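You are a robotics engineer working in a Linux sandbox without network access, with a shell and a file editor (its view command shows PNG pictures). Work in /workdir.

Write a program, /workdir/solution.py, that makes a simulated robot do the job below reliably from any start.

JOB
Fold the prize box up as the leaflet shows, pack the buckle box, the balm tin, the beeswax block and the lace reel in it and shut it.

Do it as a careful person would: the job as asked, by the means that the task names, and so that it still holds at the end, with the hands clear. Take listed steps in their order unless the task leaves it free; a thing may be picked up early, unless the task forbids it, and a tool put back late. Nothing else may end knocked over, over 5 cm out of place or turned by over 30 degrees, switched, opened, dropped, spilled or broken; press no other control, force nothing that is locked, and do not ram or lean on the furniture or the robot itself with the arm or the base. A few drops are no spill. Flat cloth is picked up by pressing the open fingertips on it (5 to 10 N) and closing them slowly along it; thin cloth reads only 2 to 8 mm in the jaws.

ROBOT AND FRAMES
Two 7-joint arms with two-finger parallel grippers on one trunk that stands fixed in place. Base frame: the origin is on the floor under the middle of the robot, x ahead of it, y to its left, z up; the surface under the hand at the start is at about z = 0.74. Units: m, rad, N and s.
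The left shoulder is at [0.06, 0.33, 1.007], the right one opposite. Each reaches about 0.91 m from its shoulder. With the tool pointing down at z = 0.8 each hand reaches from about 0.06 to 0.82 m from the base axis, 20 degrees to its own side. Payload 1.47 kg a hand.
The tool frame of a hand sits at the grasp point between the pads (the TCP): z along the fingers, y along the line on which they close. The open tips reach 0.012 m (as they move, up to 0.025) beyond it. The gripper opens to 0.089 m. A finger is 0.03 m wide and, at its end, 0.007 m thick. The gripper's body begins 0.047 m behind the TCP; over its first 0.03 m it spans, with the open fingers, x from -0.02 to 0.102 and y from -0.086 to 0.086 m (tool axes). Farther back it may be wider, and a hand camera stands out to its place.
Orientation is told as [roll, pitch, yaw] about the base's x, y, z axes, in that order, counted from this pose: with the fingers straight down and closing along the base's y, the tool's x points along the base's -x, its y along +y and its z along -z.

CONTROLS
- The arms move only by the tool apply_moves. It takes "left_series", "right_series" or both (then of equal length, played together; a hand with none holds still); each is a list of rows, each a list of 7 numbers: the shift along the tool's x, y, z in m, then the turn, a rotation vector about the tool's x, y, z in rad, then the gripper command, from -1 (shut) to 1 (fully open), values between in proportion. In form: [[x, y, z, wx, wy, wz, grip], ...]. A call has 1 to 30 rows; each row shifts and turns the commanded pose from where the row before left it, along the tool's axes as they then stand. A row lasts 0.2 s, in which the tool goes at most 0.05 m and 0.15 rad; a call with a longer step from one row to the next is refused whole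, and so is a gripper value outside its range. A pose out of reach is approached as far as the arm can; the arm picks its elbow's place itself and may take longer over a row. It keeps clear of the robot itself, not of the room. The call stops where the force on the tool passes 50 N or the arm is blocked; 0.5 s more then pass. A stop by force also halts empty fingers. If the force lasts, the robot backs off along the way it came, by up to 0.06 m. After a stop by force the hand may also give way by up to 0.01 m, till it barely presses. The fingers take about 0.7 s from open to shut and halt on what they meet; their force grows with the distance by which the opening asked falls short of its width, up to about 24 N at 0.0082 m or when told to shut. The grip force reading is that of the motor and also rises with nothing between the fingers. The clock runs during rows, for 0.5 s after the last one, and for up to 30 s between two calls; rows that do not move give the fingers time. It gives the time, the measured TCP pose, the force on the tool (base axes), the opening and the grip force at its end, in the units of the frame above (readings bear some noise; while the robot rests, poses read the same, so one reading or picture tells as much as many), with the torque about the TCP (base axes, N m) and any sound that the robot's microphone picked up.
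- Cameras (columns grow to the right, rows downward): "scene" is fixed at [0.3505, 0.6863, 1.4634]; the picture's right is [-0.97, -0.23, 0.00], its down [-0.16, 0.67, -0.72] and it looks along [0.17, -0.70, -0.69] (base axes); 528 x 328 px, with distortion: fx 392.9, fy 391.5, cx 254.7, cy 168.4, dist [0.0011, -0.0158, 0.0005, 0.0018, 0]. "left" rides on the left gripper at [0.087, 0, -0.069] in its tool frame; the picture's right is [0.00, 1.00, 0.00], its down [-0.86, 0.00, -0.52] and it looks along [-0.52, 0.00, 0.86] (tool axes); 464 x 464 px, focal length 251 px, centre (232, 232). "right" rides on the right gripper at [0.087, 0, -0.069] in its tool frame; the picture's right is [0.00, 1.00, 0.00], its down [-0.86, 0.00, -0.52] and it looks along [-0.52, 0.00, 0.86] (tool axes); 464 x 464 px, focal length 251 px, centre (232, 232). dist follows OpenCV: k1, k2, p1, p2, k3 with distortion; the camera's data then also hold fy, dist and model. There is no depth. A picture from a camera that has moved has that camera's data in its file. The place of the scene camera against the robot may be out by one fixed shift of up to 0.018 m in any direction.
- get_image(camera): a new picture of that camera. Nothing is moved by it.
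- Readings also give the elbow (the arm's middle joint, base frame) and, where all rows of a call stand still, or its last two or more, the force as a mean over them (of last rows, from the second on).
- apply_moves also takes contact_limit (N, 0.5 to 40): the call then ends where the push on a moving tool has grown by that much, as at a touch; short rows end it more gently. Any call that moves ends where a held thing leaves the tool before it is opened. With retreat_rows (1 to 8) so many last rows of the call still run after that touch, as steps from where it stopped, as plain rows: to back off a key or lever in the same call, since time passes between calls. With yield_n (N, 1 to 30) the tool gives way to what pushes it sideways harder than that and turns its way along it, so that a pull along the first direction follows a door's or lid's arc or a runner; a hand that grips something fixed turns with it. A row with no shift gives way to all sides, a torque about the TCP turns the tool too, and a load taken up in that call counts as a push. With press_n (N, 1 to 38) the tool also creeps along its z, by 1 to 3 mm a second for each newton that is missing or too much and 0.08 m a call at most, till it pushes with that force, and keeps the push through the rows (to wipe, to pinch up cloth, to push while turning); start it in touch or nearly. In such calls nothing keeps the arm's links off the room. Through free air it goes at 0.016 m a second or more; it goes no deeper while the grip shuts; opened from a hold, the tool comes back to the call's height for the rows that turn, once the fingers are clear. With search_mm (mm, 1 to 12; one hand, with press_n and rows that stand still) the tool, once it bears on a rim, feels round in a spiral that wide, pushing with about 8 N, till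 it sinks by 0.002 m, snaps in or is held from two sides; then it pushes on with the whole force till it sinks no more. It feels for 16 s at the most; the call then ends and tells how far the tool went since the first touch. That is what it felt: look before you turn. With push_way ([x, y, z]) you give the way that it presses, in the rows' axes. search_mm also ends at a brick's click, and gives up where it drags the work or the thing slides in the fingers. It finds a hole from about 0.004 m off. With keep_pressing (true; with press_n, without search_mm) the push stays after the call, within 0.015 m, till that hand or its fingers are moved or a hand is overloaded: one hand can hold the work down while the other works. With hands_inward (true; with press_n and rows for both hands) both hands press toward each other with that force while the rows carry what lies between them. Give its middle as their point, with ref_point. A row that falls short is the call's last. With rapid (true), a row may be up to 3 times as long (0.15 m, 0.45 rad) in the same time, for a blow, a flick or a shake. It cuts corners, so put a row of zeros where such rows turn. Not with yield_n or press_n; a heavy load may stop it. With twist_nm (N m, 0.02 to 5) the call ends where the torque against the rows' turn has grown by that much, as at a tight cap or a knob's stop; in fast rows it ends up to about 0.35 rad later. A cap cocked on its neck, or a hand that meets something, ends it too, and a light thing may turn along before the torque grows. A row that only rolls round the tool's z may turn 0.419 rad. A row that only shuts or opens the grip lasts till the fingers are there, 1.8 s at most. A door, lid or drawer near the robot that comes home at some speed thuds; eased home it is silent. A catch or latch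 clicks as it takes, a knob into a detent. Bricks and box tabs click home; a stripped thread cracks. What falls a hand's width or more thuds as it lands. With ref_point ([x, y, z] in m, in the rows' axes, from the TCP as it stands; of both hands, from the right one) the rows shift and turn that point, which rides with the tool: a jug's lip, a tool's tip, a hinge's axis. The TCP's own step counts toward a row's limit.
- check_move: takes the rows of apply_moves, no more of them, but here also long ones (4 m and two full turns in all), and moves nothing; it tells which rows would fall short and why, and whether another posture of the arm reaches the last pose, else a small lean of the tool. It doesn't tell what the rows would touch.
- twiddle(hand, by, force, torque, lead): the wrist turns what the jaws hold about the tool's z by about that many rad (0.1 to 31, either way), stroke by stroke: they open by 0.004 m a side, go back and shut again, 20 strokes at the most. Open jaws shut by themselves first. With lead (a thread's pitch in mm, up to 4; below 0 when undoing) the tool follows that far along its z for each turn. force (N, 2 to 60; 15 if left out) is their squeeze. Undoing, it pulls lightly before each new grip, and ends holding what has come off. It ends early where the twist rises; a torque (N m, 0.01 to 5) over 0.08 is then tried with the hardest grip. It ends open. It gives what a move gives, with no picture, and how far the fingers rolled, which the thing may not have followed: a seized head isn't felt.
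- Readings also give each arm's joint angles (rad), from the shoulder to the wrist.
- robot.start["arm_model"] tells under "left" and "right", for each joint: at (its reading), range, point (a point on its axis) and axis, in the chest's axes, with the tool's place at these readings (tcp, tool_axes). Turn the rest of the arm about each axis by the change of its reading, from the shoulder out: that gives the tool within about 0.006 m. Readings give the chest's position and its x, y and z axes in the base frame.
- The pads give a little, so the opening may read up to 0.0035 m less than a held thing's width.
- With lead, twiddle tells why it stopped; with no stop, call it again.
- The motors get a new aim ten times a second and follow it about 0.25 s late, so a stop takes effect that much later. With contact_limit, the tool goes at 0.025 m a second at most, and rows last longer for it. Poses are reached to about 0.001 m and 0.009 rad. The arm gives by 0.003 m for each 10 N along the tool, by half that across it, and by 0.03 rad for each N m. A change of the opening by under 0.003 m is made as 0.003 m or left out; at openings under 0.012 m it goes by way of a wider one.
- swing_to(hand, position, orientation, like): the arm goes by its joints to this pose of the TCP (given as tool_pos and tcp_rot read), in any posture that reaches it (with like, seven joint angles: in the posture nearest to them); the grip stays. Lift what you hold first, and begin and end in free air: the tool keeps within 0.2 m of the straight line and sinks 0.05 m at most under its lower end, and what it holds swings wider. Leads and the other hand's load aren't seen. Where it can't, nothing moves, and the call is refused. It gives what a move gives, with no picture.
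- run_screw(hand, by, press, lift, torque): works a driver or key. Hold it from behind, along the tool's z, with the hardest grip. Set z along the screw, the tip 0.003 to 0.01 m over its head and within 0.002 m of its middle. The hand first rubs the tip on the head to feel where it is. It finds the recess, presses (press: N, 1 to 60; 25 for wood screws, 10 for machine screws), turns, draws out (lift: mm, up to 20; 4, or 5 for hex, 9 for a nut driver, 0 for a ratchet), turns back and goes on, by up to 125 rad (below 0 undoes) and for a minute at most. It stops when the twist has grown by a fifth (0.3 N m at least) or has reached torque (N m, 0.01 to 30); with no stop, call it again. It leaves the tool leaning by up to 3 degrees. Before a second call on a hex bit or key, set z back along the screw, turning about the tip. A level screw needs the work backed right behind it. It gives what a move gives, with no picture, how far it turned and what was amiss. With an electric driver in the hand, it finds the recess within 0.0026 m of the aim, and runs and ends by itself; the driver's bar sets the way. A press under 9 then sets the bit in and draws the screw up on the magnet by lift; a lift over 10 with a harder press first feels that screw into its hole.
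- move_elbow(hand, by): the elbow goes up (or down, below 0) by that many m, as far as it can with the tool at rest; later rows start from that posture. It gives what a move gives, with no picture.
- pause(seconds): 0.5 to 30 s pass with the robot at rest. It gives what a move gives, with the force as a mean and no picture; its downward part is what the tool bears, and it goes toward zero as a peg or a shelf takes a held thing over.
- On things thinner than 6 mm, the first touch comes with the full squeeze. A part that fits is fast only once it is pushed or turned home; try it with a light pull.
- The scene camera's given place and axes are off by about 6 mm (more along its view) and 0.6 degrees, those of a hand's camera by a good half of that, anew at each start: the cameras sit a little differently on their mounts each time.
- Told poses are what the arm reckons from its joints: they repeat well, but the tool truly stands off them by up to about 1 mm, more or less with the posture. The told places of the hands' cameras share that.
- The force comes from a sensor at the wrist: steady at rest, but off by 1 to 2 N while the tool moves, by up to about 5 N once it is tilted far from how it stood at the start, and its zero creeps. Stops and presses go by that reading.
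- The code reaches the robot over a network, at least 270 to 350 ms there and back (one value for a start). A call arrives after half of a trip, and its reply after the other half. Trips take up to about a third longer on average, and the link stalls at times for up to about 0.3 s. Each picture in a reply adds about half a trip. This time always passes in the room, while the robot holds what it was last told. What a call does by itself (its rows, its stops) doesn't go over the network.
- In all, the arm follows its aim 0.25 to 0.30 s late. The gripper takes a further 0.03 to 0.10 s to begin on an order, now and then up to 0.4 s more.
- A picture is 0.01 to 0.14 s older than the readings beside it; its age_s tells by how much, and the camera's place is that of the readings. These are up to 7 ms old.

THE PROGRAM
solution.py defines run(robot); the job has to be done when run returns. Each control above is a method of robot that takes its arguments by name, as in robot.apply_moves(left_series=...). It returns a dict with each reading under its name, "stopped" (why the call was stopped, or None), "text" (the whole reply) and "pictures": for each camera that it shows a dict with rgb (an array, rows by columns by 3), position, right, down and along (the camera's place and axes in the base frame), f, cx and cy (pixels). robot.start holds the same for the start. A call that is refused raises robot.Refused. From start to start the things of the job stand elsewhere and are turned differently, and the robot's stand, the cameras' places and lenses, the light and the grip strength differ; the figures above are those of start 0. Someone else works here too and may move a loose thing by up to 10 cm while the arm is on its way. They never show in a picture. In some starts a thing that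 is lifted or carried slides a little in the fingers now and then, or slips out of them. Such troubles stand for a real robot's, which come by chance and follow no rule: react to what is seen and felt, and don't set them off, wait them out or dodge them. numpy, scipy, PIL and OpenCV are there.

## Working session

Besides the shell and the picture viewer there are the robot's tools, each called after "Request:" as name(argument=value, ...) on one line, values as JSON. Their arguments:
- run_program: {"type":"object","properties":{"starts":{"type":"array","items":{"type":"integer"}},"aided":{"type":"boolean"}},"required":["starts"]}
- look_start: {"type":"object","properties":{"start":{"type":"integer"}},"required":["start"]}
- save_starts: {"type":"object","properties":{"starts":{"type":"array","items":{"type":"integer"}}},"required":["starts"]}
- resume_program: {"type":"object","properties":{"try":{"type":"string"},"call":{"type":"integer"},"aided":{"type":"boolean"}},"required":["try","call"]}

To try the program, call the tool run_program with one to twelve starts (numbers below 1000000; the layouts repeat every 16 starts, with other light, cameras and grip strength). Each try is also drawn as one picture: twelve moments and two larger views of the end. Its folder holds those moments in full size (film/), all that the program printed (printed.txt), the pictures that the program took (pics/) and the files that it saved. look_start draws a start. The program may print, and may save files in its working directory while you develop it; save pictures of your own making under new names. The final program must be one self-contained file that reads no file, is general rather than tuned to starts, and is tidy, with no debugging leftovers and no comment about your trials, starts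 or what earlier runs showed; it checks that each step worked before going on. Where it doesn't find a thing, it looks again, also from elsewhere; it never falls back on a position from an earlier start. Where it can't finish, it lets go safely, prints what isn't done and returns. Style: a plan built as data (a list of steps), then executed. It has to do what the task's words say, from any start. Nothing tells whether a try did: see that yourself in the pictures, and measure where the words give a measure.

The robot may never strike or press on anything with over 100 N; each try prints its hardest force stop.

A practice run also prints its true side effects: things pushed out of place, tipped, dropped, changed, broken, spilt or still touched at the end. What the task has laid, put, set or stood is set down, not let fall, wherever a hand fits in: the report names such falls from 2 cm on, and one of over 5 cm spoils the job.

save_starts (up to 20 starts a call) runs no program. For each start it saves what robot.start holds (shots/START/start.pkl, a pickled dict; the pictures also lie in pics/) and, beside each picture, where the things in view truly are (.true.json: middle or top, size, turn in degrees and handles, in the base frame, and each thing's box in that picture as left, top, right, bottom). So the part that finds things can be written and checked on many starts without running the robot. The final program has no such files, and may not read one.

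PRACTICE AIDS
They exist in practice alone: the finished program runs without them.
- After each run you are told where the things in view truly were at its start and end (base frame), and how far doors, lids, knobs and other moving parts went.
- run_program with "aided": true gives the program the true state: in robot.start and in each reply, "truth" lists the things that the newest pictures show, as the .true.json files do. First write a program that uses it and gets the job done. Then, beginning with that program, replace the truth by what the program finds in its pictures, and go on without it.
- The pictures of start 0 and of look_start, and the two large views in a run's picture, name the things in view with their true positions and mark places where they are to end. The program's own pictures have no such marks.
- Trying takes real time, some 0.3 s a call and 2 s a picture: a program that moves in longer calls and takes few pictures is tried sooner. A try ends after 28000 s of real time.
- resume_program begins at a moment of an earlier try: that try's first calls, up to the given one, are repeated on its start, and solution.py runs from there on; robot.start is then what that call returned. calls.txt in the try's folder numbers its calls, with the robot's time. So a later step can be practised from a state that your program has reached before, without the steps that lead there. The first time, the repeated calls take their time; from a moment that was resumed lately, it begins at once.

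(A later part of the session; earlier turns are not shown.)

View /workdir/v/m.png

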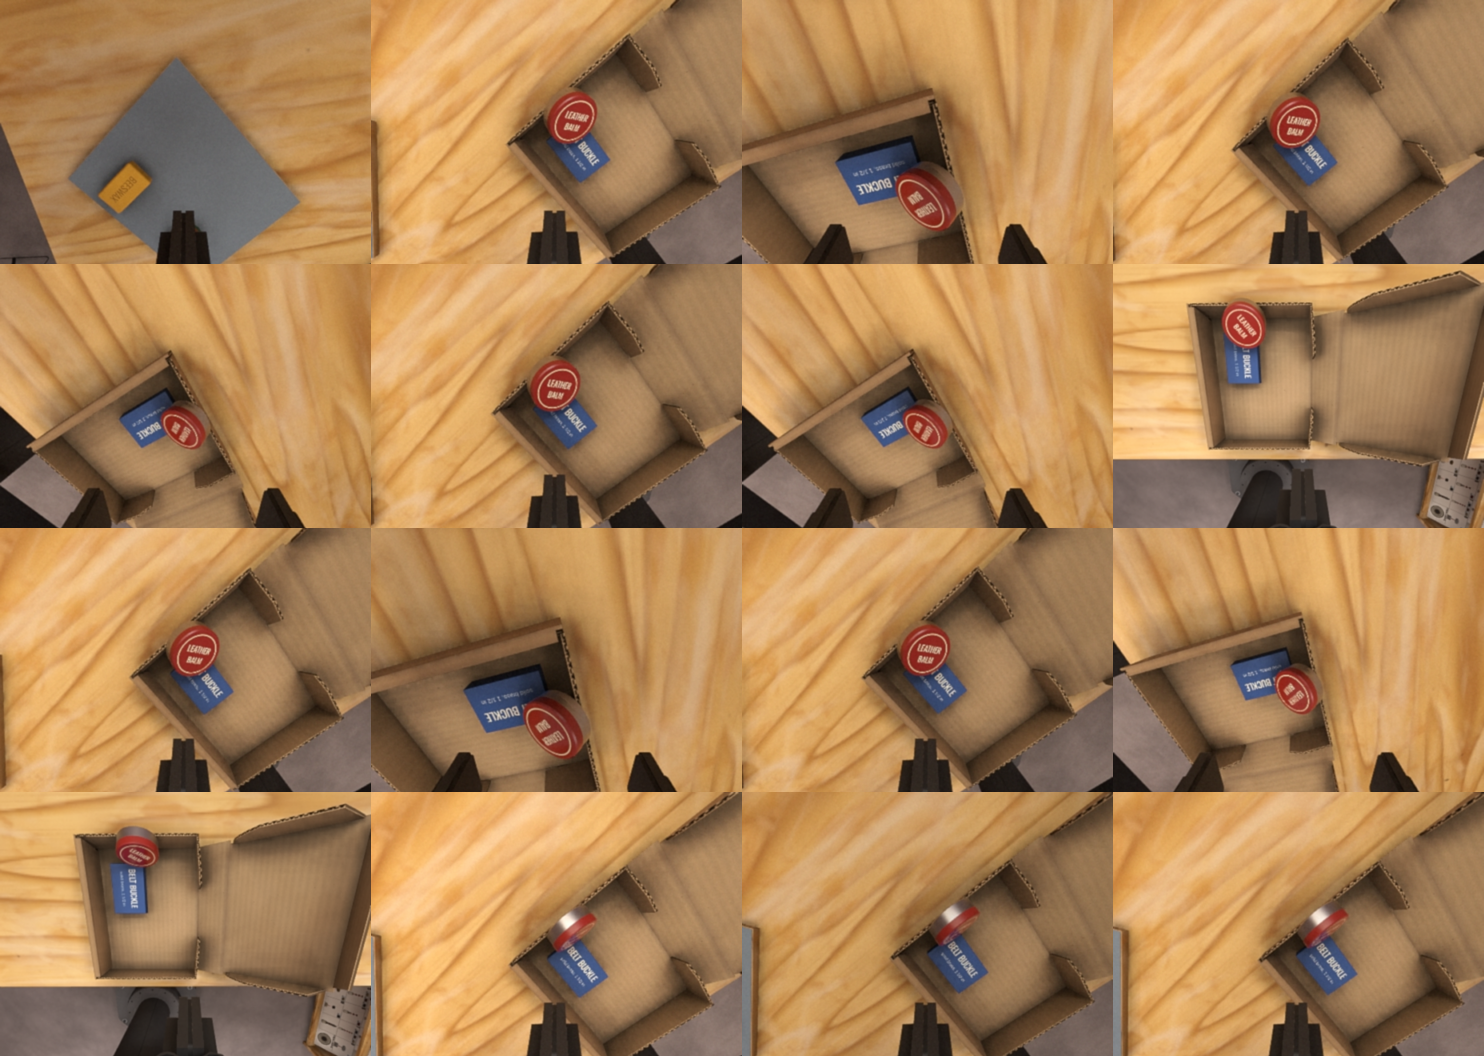

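```bash
cd /workdir; ls; cat mk.sh; wc -l src/*.py; cat src/motion.py
```

```text
handshape.py
kin.py
last.sh
mk.sh
mont.py
off.py
old
pics
rect.py
runs
shots
solution.py
src
start0
sub.py
t1.py
t2.py
t3.py
t4.py
t5.py
t6.py
t7.py
t8.py
t9.py
tab.py
top.py
v
#!/bin/bash
# mk.sh [options-line] [run step]
cat src/motion.py src/see.py src/route.py src/skills.py src/job.py src/dev.py > solution.py
echo "$1" >> solution.py
if [ -n "$2" ]; then R=$(ls -d runs/$2*); L=$(grep "^$3 " $(find $R -name states.txt) | tail -1); echo "RESUME='$(echo $L | cut -d' ' -f3)'" >> solution.py; echo "$R call $(echo $L | cut -d' ' -f2)"; fi
python -c "compile(open('solution.py').read(),'s','exec')"
    96 src/dev.py
    10 src/exp.py
    96 src/fold0.py
   277 src/fold1.py
    93 src/job.py
   254 src/motion.py
    78 src/route.py
   522 src/see.py
   456 src/skills.py
  1882 total
import re
from collections import namedtuple
from contextlib import suppress
from functools import partial
from itertools import cycle, product

import cv2
import numpy as np
from scipy.ndimage import binary_fill_holes, distance_transform_edt
from scipy.spatial.transform import Rotation

# Lengths are in mm and angles in degrees, except where the robot is spoken to.
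HANDS = ("left", "right")
SIGN = {"left": -1, "right": 1}
OTHER = {"left": "right", "right": "left"}
OUT = {"left": 180, "right": 0}
TABLE = 740.0
TIP = 24.5                      # shut finger tips beyond the TCP
SIDE = 15.0                     # half the width of a finger
NOSE = np.array([(x, y, z) for x in (-SIDE, SIDE) for y, z in ((6.5, 0), (-6.5, 0), (13, -7), (-13, -7))])
SHOULDER = {"left": np.array([60.0, 330.0]), "right": np.array([60.0, -330.0])}
WRIST = 250.0                   # up the tool from the tips
NEAREST, REACH = 218.0, 695.0   # of the wrist from the shoulder, on the level
DOWN = np.diag([-1.0, 1.0, -1.0])
UP = np.array([0.0, 0.0, 1.0])


def vec(*a):
    return np.array(a, float)


def sin(a):
    return np.sin(np.radians(a))


def cos(a):
    return np.cos(np.radians(a))


def way(heading):
    return vec(cos(heading), sin(heading), 0)


def turn(rotvec):
    return Rotation.from_rotvec(np.radians(rotvec)).as_matrix()


def grip_for(width):
    return width / 44.35 - 1


def tips_beyond(width):
    """How far open finger tips reach beyond shut ones."""
    return np.interp(grip_for(width), [-1, -0.5, 0, 0.5, 1], [24.5, 25, 23.3, 19.3, 12.1]) - TIP


def wrap(a, middle=0.0):
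    return (a - middle + 180.0) % 360.0 - 180.0 + middle


def outward(hand, place):
    """The heading from the hand's shoulder to the place, within the range of its wrist."""
    x, y = place[:2] - SHOULDER[hand]
    return np.degrees(np.arctan2(y, x)) + (360 if hand == "left" else 0)


class Pose:
    """A hand: where its shut tips are, the heading of its camera side, its lean and its grip."""

    def __init__(self, tip, heading, lean=(0, 0, 0), grip=-1.0):
        self.tip, self.heading, self.lean, self.grip = vec(*tip), heading, vec(*lean), grip

    @property
    def axes(self):
        return turn(np.cross(UP, self.lean)) @ turn(UP * (self.heading - 180)) @ DOWN

    @property
    def tcp(self):
        return self.tip - TIP * self.axes[:, 2]

    def turned(self, axes):
        """This pose with these tool axes; its heading stays within half a turn."""
        back = -axes[:, 2]
        lean = vec(back[0], back[1], 0) * np.degrees(np.arccos(min(back[2], 1))) / max(np.hypot(*back[:2]), 1e-9)
        side = turn(-np.cross(UP, lean)) @ axes[:, 0]
        return self.but(heading=wrap(np.degrees(np.arctan2(side[1], side[0])), self.heading), lean=lean)

    def but(self, **changes):
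        return Pose(**{**vars(self), **changes})

    def moved(self, by):
        return self.but(tip=self.tip + by)

    def at_height(self, z):
        return self.but(tip=vec(self.tip[0], self.tip[1], TABLE + z))

    def toward(self, other, s):
        return Pose(self.tip + s * (other.tip - self.tip), self.heading + s * (other.heading - self.heading),
                    self.lean + s * (other.lean - self.lean), other.grip)


class Frame:
    """The box's own frame: x to its right side, y to its lid, z up from the table."""

    def __init__(self, x, y, yaw):
        self.place, self.origin, self.yaw, self.axes = vec(x, y, yaw), vec(x, y, TABLE), yaw, turn(UP * yaw)

    def point(self, p):
        return self.origin + np.asarray(p, float) @ self.axes.T

    def local(self, p):
        return (np.asarray(p, float) - self.origin) @ self.axes

    def pose(self, p, heading, lean=(0, 0, 0), grip=-1.0, by=(0, 0, 0)):
        """The pose that puts the hand's point `by` (tool axes, from the tips) at p."""
        pose = Pose(self.point(p), heading + self.yaw, self.axes @ vec(*lean), grip)
        return pose.moved(-pose.axes @ vec(*by))

    def touch(self, p, normal, heading, lean=(0, 0, 0)):
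        """Shut fingers that touch, at p, a face with this outward normal."""
        depth = -NOSE @ self.pose(p, heading, lean).axes.T @ (self.axes @ normal)
        share = np.exp((depth - depth.max()) / 0.7)
        return self.pose(p, heading, lean, by=share @ NOSE / share.sum())

    def pad(self, p, heading, out, width, lean):
        """Open fingers that lean toward `out`, with the tip of the pad on that side at p."""
        side = np.sign(way(heading - 90) @ way(out))
        return self.pose(p, heading, way(out) * lean, grip_for(width), by=(0, side * width / 2, tips_beyond(width)))


class Trouble(Exception):
    pass


class Arms:
    """Plays waypoints as rows and keeps track of the commanded poses, which the robot does not tell."""

    READING = np.diag([0.6, 0.6, 0.6, 0.3, 0.3, 0.3]) ** 2

    def __init__(self, robot):
        self.robot, self.reply, self.pose, self.doubt = robot, robot.start, {}, {}
        self.zero, self.clicks = dict.fromkeys(HANDS, 0.0), 0
        for hand in HANDS:
            roll = np.degrees(self.reply[hand + "_joint angles"][6])
            grip = -1.0 if self.width(hand) < 4 else min(1.0, grip_for(self.width(hand)))
            self.pose[hand] = Pose((0, 0, 0), 330 + roll if hand == "left" else 40 - roll, grip=grip)
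            self.restart(hand)

    def ask(self, control, **arguments):
        self.reply = getattr(self.robot, control)(**arguments)
        self.clicks += self.reply["text"].count("click")

    def measured(self, hand):
        axes = Rotation.from_euler("xyz", self.reply[hand + "_tcp_rot"]).as_matrix() @ DOWN
        return self.pose[hand].turned(axes).but(tip=1000 * vec(*self.reply[hand + "_tool_pos"]) + TIP * axes[:, 2])

    def restart(self, hand):
        self.pose[hand], self.doubt[hand] = self.measured(hand), self.READING.copy()

    def track(self, hand, went):
        """Kalman step: in free air the reading shows where the commanded pose lies."""
        carry = np.eye(6)
        carry[:3, 3:] = np.radians(np.cross(went, np.eye(3)))
        self.doubt[hand] = doubt = carry @ self.doubt[hand] @ carry.T + 0.01 * self.READING
        pose, seen = self.pose[hand], self.measured(hand)
        miss = vec(*seen.tip - pose.tip, *Rotation.from_matrix(seen.axes @ pose.axes.T).as_rotvec(degrees=True))
        if np.linalg.norm(self.force(hand)) < 1.2:
            gain = doubt @ np.linalg.inv(doubt + self.READING)
            fix = gain @ miss
            self.pose[hand] = pose.moved(fix[:3]).turned(turn(fix[3:]) @ pose.axes)
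            self.doubt[hand] = doubt - gain @ doubt

    def force(self, hand):
        return vec(*self.reply[hand + "_ft_force"]) - self.zero[hand]

    def tare(self, hand):
        self.zero[hand] = self.zero[hand] + self.force(hand)

    def width(self, hand):
        return 1000 * self.reply[hand + "_width"]

    def sample(self, paths):
        """Poses row by row for {hand: [(pose, mm per row), ...]}; a hand that is done waits."""
        series = {}
        for hand, path in paths.items():
            now, poses = self.pose[hand], []
            for goal, step in path:
                swing = abs(goal.heading - now.heading) + np.linalg.norm(goal.lean - now.lean)
                shift = max(np.linalg.norm(goal.tcp - now.tcp), np.linalg.norm(goal.tip - now.tip))
                n = max(1, int(np.ceil(max(shift / step, swing / 8.4) - 1e-6)))
                poses += [now.toward(goal, (i + 1) / n) for i in range(n)]
                now = goal
            series[hand] = poses
        n = max(map(len, series.values()))
        return {hand: poses + poses[-1:] * (n - len(poses)) for hand, poses in series.items()}

    def rows(self, hand, poses):
        rows = []
        for a, b in zip([self.pose[hand]] + poses, poses):
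            shift = a.axes.T @ (b.tcp - a.tcp) / 1000
            rows.append([float(v) for v in (*shift, *Rotation.from_matrix(a.axes.T @ b.axes).as_rotvec(), b.grip)])
        return rows

    def move(self, paths, laden=False, **options):
        """Plays the paths; gives False where a contact_limit ended them."""
        series = self.sample(paths)
        while any(series.values()):
            part, before = {hand: poses[:30] for hand, poses in series.items()}, dict(self.pose)
            self.ask("apply_moves", **{h + "_series": self.rows(h, p) for h, p in part.items()}, **options)
            self.pose.update({hand: poses[-1] for hand, poses in part.items()})
            self.note(part)
            stopped = self.reply["stopped"]
            short = [hand for hand in part if hand + " hand out of reach" in self.reply["text"]]
            for hand in HANDS if stopped or short else ():
                self.restart(hand)
            if stopped and "left the tool" in stopped and not laden:
                row = int(re.search(r"row (\d+)", stopped)[1])      # open fingers only grazed the card: go on
                series = self.sample({h: at(12, *series[h][row:] or series[h][-1:]) if h in series else at(5, before[h])
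                                      for h in HANDS})
            elif stopped and "as much as was asked" in stopped:
                return False
            elif stopped or short:
                raise Trouble(stopped or "the " + short[0] + " hand did not reach its place")
            else:
                for hand in part:
                    self.track(hand, self.pose[hand].tip - before[hand].tip)
                series = {hand: poses[30:] for hand, poses in series.items()}
        return True

    def pause(self, seconds):
        self.ask("pause", seconds=seconds)

    def unwind(self, hand, pose):
        """Swings to the pose with the elbow over the arm, if that has wandered to the side."""
        if abs(self.reply[hand + "_joint angles"][2]) > 0.6:
            out = outward(hand, pose.tip)
            like = np.radians([SIGN[hand] * wrap(out), 0, 0, 120, 0, 50, SIGN[hand] * (out - pose.heading)])
            self.ask("swing_to", hand=hand, position=(pose.tcp / 1000).tolist(), like=like.tolist(),
                     orientation=Rotation.from_matrix(pose.axes @ DOWN).as_euler("xyz").tolist())
            self.pose[hand] = pose.but(grip=self.pose[hand].grip)
            self.restart(hand)
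            self.note({hand: 0})

    def travel(self, hand, goal, z):
        """The path to above the goal that keeps at least z over the table."""
        return at(48, *[pose.at_height(max(z, pose.tip[2] - TABLE)) for pose in (self.pose[hand], goal)])

    def note(self, part):
        pass


def at(step, *poses):
    return [(pose, step) for pose in poses]
```

```bash
cd /workdir; cat src/job.py src/route.py src/dev.py
```

```text
EARS = 55       # an ear turned this far is pushed the rest of the way by its wall
Step = namedtuple("Step", "name station act done states")


def fold_step(name, station, act, wanted, tried=range(0, 126, 5)):
    """A step that is done when the panels rest within the wanted angles."""
    return Step(name, station, act, lambda eyes: all(low <= eyes.box.angles[panel] <= high
                                                     for panel, (low, high) in wanted.items()),
                [[{panel: angle} for angle in tried] for panel in wanted])


def pack_step(thing):
    return Step("pack the " + thing.name, LID_RIGHT, lambda hands: hands.pack(thing), lambda eyes: eyes.packed(thing), [])


PLAN = [
    *[fold_step(f"fold up the {h} side", FRONT_NEAR, lambda hands, h=h: hands.raise_side(h), {h + " side": (84, 110)})
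      for h in ("right", "left")],
    *[fold_step(f"turn in the {h} ears", FRONT_NEAR, lambda hands, h=h: hands.turn_ears(h),
                {h + " front ear": (EARS, 110), h + " back ear": (EARS, 110)}, range(-30, 91, 6)) for h in HANDS],
    Step("roll the front over and lock its tabs", AT_EDGE, Hands.lock_front,
         lambda eyes: eyes.box.angles["inner wall"] == 90 and eyes.arms.clicks > 0,
         [[{"front wall": wall, "wall top": top, "inner wall": inner} for wall in range(0, 73, 8)
           for top, inner in ((0, 0), (25, 0), (55, 5), (30, 60))]]),
    fold_step("raise the back wall", LID_RIGHT, Hands.raise_back, {"back wall": (18, 90)}, range(0, 70, 3)),
    fold_step("lay the lid back", LID_RIGHT, Hands.lay_back, {"back wall": (-5, 13)}, range(0, 50, 3)),
    *[fold_step(f"fold up the {h} wing", LID_FAR, lambda hands, h=h: hands.raise_wing(h), {h + " wing": (88, 115)})
      for h in ("right", "left")],
    fold_step("fold up the flap", LID_RIGHT, Hands.raise_flap, {"flap": (58, 100)}),
    fold_step("raise the lid", LID_RIGHT, Hands.raise_back, {"back wall": (18, 90)}, range(0, 70, 3)),
    *map(pack_step, THINGS),
    Step("shut the lid", LID_RIGHT, Hands.shut,
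         lambda eyes: eyes.box.angles["back wall"] + eyes.box.angles["lid"] > 150 and eyes.lid_angle() > 173,
         [[{"back wall": wall, "lid": lid} for wall in range(0, 91, 10) for lid in range(0, 91, 10)]]),
]


class Job:
    def __init__(self, robot):
        self.arms = Arms(robot)
        self.eyes = Eyes(self.arms)
        self.hands = Hands(self.arms, self.eyes)
        self.calibrated = False

    def bring(self, station):
        """Slides the box to where the step can be done."""
        eyes = self.eyes
        for _ in range(8):
            goal = station.goal(eyes.ground, eyes.box.frame)
            if goal is None:
                return
            slide = self.hands.swing if eyes.box.angles["inner wall"] == 90 else self.hands.drag
            slide(route(eyes.ground, eyes.box, goal))
            eyes.look()
        raise Trouble("the box does not come to its place")

    def do(self, step):
        """Tries the step till the pictures show it done."""
        eyes, begun, troubled = self.eyes, False, False
        for _ in range(6):
            try:
                if not self.calibrated:
                    eyes.survey()
                elif troubled:
                    eyes.look(step.states if begun else ())
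                    if begun and step.done(eyes):
                        return True
                self.bring(step.station)
                if not self.calibrated:
                    eyes.calibrate()
                    self.calibrated = True
                begun, troubled = True, False
                step.act(self.hands)
                eyes.look(step.states)
                if step.done(eyes):
                    return True
                print(step.name + ": not done yet")
            except (Trouble, self.arms.robot.Refused) as trouble:
                print(f"{step.name}: {trouble}")
                self.hands.withdraw()
                troubled = True
        return False


def run(robot):
    job = Job(robot)
    for i, step in enumerate(PLAN):
        if not job.do(step):
            print("Not done:", "; ".join(left.name for left in PLAN[i:]))
            break
    job.hands.withdraw()


def placed(places, points):
    """Where points of the box's frame lie on the table, for many places (x, y, yaw) of the box at once."""
    (x, y), c, s = np.transpose(points), cos(places[..., 2:]), sin(places[..., 2:])
    return np.stack([places[..., :1] + c * x - s * y, places[..., 1:2] + s * x + c * y], -1)


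def stretch(hand, wrists):
    return np.linalg.norm(wrists - SHOULDER[hand], axis=-1).max(-1) - REACH


class Station:
    """How the box has to stand for some steps: its yaw, the room around it and where the wrists must get."""

    def __init__(self, yaws, area, wrists, overhang=None, then=None):
        self.yaws, self.wrists, self.overhang, self.then = yaws, wrists, overhang, then
        rim = np.vstack([np.linspace(a, b, 10, endpoint=False) for a, b in zip(area, area[1:] + area[:1])])
        self.area = np.vstack([rim, 0.5 * rim[::5]])

    def wants(self, ground, places):
        """By how many mm each need is missed at these places."""
        low, _, high = self.yaws
        wants = [-ground.room(placed(places, self.area)).min(-1),
                 ground.edge + 20 - placed(places, PANELS["base"][3])[..., 0].min(-1),
                 4 * np.maximum(low - places[..., 2], places[..., 2] - high)]
        for hand, points in self.wrists.items():
            wrists = placed(places, points)
            wants += [stretch(hand, wrists), NEAREST - np.linalg.norm(wrists - SHOULDER[hand], axis=-1).min(-1),
                      135 - wrists[..., 0].min(-1)]
        if self.overhang:
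            wants.append(placed(places, [self.overhang])[..., 0, 0] - ground.edge)
        return np.array(wants)

    def cost(self, ground, places):
        """Low where all needs are met with some to spare, and if possible those of the next station too."""
        cost = (np.maximum(self.wants(ground, places) + 20, 0) ** 2).sum(0) / 20 + 0.4 * abs(places[:, 2] - self.yaws[1])
        return cost + (0.1 * self.then.cost(ground, places) if self.then else 0)

    def goal(self, ground, frame):
        """The best place for the box, or None if it stands well enough."""
        low, _, high = self.yaws
        places = np.stack(np.meshgrid(np.arange(280, 600, 6.0), np.arange(-400, 120, 8.0), range(low, high, 4)), -1)
        places = places.reshape(-1, 3)
        best = places[(self.cost(ground, places) + 0.05 * np.linalg.norm(places[:, :2] - frame.origin[:2], axis=1)).argmin()]
        return None if self.wants(ground, frame.place).max() < max(0, self.wants(ground, best).max() + 8) else best


def route(ground, box, goal):
    """Places on the way to the goal, bowed so that the box keeps clear of things and stays on the table."""
    start, outline = box.frame.place, box.frame.local(box.marks())[::4, :2]
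    s = np.linspace(0, 1, 25)[:, None]
    bows = np.array([(x, y, share * (goal - start)[2]) for x in range(-60, 61, 20) for y in range(-160, 41, 20)
                     for share in (-0.25, 0, 0.25)])
    ways = start + s * (goal - start) + 4 * s * (1 - s) * bows[:, None]
    wants = [20 - ground.room(placed(ways, outline)).min(-1), ground.edge + 90 - ways[..., 0],
             stretch("left", placed(ways, [(0, -73)]))]
    return ways[((np.maximum(wants, 0) ** 2).sum(0).mean(1) + 0.2 * np.linalg.norm(bows, axis=1)).argmin()]


def paced(places):
    """The same way in even steps, one for each row."""
    steps = abs(np.diff(places, axis=0))
    gone = np.hstack([0, np.cumsum(np.hypot(*steps[:, :2].T) + 3.3 * steps[:, 2] + 1e-6)])
    marks = np.linspace(0, gone[-1], int(gone[-1] / 15) + 2)[1:]
    return np.transpose([np.interp(marks, gone, column) for column in places.T])


AT_EDGE = Station((-126, -90, -70), [(-100, -190), (100, -190), (155, 0), (135, 260), (80, 315), (-80, 315), (-135, 260), (-155, 0)],
                  {"left": [(-165, 0), (-60, 128), (-75, 30)], "right": [(165, 0), (0, -213), (34, -205)]}, overhang=(0, -158))
FRONT_NEAR = Station((-126, -90, -70), [(-165, -140), (0, -190), (165, -140), (165, 140), (135, 260), (80, 315), (-80, 315),
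                                        (-135, 260), (-165, 140)],
                     {"left": [(-58, 55), (-60, -105), (-60, 110), (-125, 112)],
                      "right": [(141, -81), (125, -112), (95, -125), (60, -105), (125, 112)]}, then=AT_EDGE)
LID_FAR = Station((-118, -90, -70), [(-110, -100), (110, -100), (180, 190), (140, 320), (-140, 320), (-180, 190)],
                  {"left": [(-114, 205), (-150, 212), (0, -73)], "right": [(114, 205), (150, 212)]})
LID_RIGHT = Station((-200, -180, -156), [(-110, -125), (110, -125), (140, 250), (40, 370), (-40, 370), (-140, 250)],
                    {"left": [(0, -190), (-45, 35), (45, 35)], "right": [(0, 470), (0, -73), (120, 60), (-110, 300)]})


import pickle, zlib, base64, inspect, time
np.set_printoptions(suppress=True,linewidth=200,precision=1)
SH={'right side':'RS','left side':'LS','right front ear':'RFE','left front ear':'LFE','right back ear':'RBE','left back ear':'LBE','front wall':'FW','wall top':'WT','inner wall':'IW','back wall':'BW','lid':'LID','flap':'FL','right wing':'RW','left wing':'LW'}
TN={k:'prize box '+{'flap':'lid flap','right wing':'right lid wing','left wing':'left lid wing'}.get(k,k) for k in SH}
DBG={'job':None,'T':{},'ang':{},'looks':[],'step':'','pics':[],'n':0,'log':open('moves.txt','w')}
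KEEP=True; JOINTS=False; GUIDE=False; RESUME=None; UNTIL=99
def _truth(reply):
    for t in reply.get('truth') or []: DBG['T'][t['name']]=t
def _true_box():
    T=DBG['T']
    if 'prize box' not in T: return None
    t=T['prize box']; return Box(Frame(1000*t['centre'][0],1000*t['centre'][1],wrap(t['yaw'],-130)),{k:T[v]['now'] for k,v in TN.items() if v in T})
def _state():
    b=_true_box(); o=''
    if b is None: return o
    F=DBG['job'].eyes.box.frame; c=F.local(b.frame.origin); o+=f" box({c[0]:.0f},{c[1]:.0f}) {wrap(b.frame.yaw-F.yaw):.0f}/{DBG['T']['prize box'].get('tilt')}"
    for k,v in SH.items():
        if abs(b.angles[k]-DBG['ang'].get(k,0))>=1.5: o+=f" {v}={b.angles[k]:.0f}"; DBG['ang'][k]=b.angles[k]
    return o
def _log(o): DBG['log'].write(o+'\n'); DBG['log'].flush()
def _note(self,part):
    DBG.setdefault('poses',[]).extend((DBG['step'],h,DBG['job'].eyes.box.frame.place,p.tip,p.axes,p.heading) for h in part if part[h] for p in part[h])
    _truth(self.reply); F=DBG['job'].eyes.box.frame
    fr=[f for f in inspect.stack(0)[1:6] if f.function not in('move','_pause')][0]
    o=f"{DBG['n']} {fr.function} t={self.reply['clock']}"
    for h in HANDS:
        f=self.force(h)@F.axes; m=self.measured(h); c=self.pose[h]
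        if h in part:
            t=F.local(m.tip); o+=f" {h[0].upper()}({t[0]:.0f},{t[1]:.0f},{t[2]:.0f}) e{np.linalg.norm(m.tip-c.tip):.0f}"
            if JOINTS or abs(self.reply[h+'_joint angles'][0])>2.2: o+=' q'+','.join(f'{v:.0f}' for v in np.degrees(self.reply[h+'_joint angles']))
            if c.grip>-1 or self.width(h)>1: o+=f" w{self.width(h):.0f}"
        if np.linalg.norm(f)>1.4: o+=f" {h[0]}F({f[0]:.0f},{f[1]:.0f},{f[2]:.0f})"
    notes=' | '.join(l for l in self.reply['text'].split('\n') if not l.startswith(('left_','right_','clock','chest','left joints','right joints')))
    notes=notes.replace("the force on the tool changed by as much as was asked; the commanded pose now lies on the row's line, as far along as the tool got",'touch')
    _log(o+_state()+' '+notes[:260])
    if notes and not notes.endswith('touch') and 'click' not in notes: print('   !',fr.function,self.reply['clock'],notes[:200])
Arms.note=_note
_p0=Arms.pause
def _pause(self,seconds): _p0(self,seconds); self.note({})
Arms.pause=_pause
Hands.felt=lambda self,*a:_log('    felt '+' '.join(f'{v:.1f}' if v is not None else 'None' for v in a))
class _Robot:
    def __init__(self,r): self.r=r; self.start=r.start; self.Refused=r.Refused
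    def __getattr__(self,k):
        def call(**a):
            out=getattr(self.r,k)(**a); DBG['n']+=1; _truth(out)
            if k=='get_image':
                p=dict(out['pictures'][a['camera']]); p['rgb']=cv2.imencode('.png',p['rgb'])[1]
                e=DBG['job'].eyes
                DBG['pics'].append(dict(hand=a['camera'],picture=p,mount=e.mounts.get(a['camera']),step=DBG['step'],n=DBG['n'],T=dict(DBG['T']),place=e.box.frame.place,angles=dict(e.box.angles),loose=list(e.loose),by=[f.function for f in inspect.stack(0)[1:6]]))
            return out
        return call
def _looked(self,box,views):
    t=_true_box(); s=box.support(views,2); o=f"  look {DBG['n']} t={self.arms.reply['clock']:.0f} {box.frame.place.round()} s={s[0]/max(s[1],1):.2f}/{s[1]:.0f}"
    locked=t is not None and t.angles['inner wall']>80 and box.angles['inner wall']==90
    keys=[k for k in SH if not(locked and k in LOCKED)]
    if t is not None:
        c=t.frame.local(box.frame.origin); o+=f" err({c[0]:.1f},{c[1]:.1f},{box.frame.yaw-t.frame.yaw:.1f})"
    for k in keys:
        if (t is not None and abs(t.angles[k]-box.angles[k])>6) or abs(box.angles[k]-DBG.setdefault('shown',{}).get(k,0))>3:
            o+=f" {SH[k]}={box.angles[k]:.0f}"+(f"/{t.angles[k]:.0f}" if t is not None else ''); DBG['shown'][k]=box.angles[k]
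    bad=t is not None and (np.hypot(*c[:2])>6 or abs(box.frame.yaw-t.frame.yaw)>2 or any(abs(t.angles[k]-box.angles[k])>(10 if k in self.loose and 'ear' not in k and k!='flap' else 40) for k in keys))
    if GUIDE and bad:
        box.__init__(t.frame,{**t.angles,**(LOCKED if locked else {})}); o+=' GUIDED'
    if bad or not views: print(o)
    _log(o)
Eyes.looked=_looked
def _save(job,i):
    e=job.eyes
    S=dict(i=i,pose={h:(p.tip,p.heading,p.lean,p.grip) for h,p in job.arms.pose.items()},zero=job.arms.zero,mounts=e.mounts,place=e.box.frame.place,angles=e.box.angles,loose=e.loose,bent=dict(job.hands.bent),clicks=job.arms.clicks,cal=job.calibrated,n=DBG['n'],
           things={t.name:tuple(s) if s else None for t,s in e.things.items()},ground=e.ground and (e.ground.edge,e.ground.map.clip(-120,120).astype(np.int8)))
    open('states.txt','a').write(f"{i} {DBG['n']} "+base64.b64encode(zlib.compress(pickle.dumps(S))).decode()+'\n')
def _load(job):
    S=pickle.loads(zlib.decompress(base64.b64decode(RESUME))); e=job.eyes
    job.arms.pose={h:Pose(*p) for h,p in S['pose'].items()} if KEEP else job.arms.pose; job.arms.zero=S['zero']; e.mounts=S['mounts']; e.box=Box(Frame(*S["place"]),{**S["angles"],**(LOCKED if S["angles"]["inner wall"]==90 else {})}); e.loose=S['loose']; job.hands.bent=S['bent']; job.arms.clicks=S.get('clicks',0); job.calibrated=S['cal']; DBG['n']=S['n']
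    e.things={t:S['things'][t.name] and Sighting(*S['things'][t.name]) for t in THINGS}
    e.ground=Ground.__new__(Ground); e.ground.edge,e.ground.map=S['ground'][0],S['ground'][1].astype(float)
    return S['i']
_i0=Job.__init__; _do0=Job.do; _run0=run
def _init(self,robot):
    _i0(self,robot); DBG['job']=self; DBG['first']=_load(self) if RESUME else 0
def _do(self,step):
    i=[s is step for s in PLAN].index(True)
    if i<DBG['first']: return True
    _save(self,i)
    if i>UNTIL: raise StopIteration
    DBG['step']=step.name; o=f"[{i}] {step.name} (call {DBG['n']})"; _log(o+''.join(' q'+','.join(f'{v:.0f}' for v in np.degrees(self.arms.reply[h+'_joint angles'])) for h in HANDS))
    return _do0(self,step)
Job.__init__=_init; Job.do=_do
def run(robot):
    _truth(robot.start)
    try: _run0(_Robot(robot))
    except StopIteration: pass
    finally: pickle.dump(DBG['pics'],open('pics.pkl','wb')); pickle.dump(DBG.get('poses'),open('poses.pkl','wb'))
```

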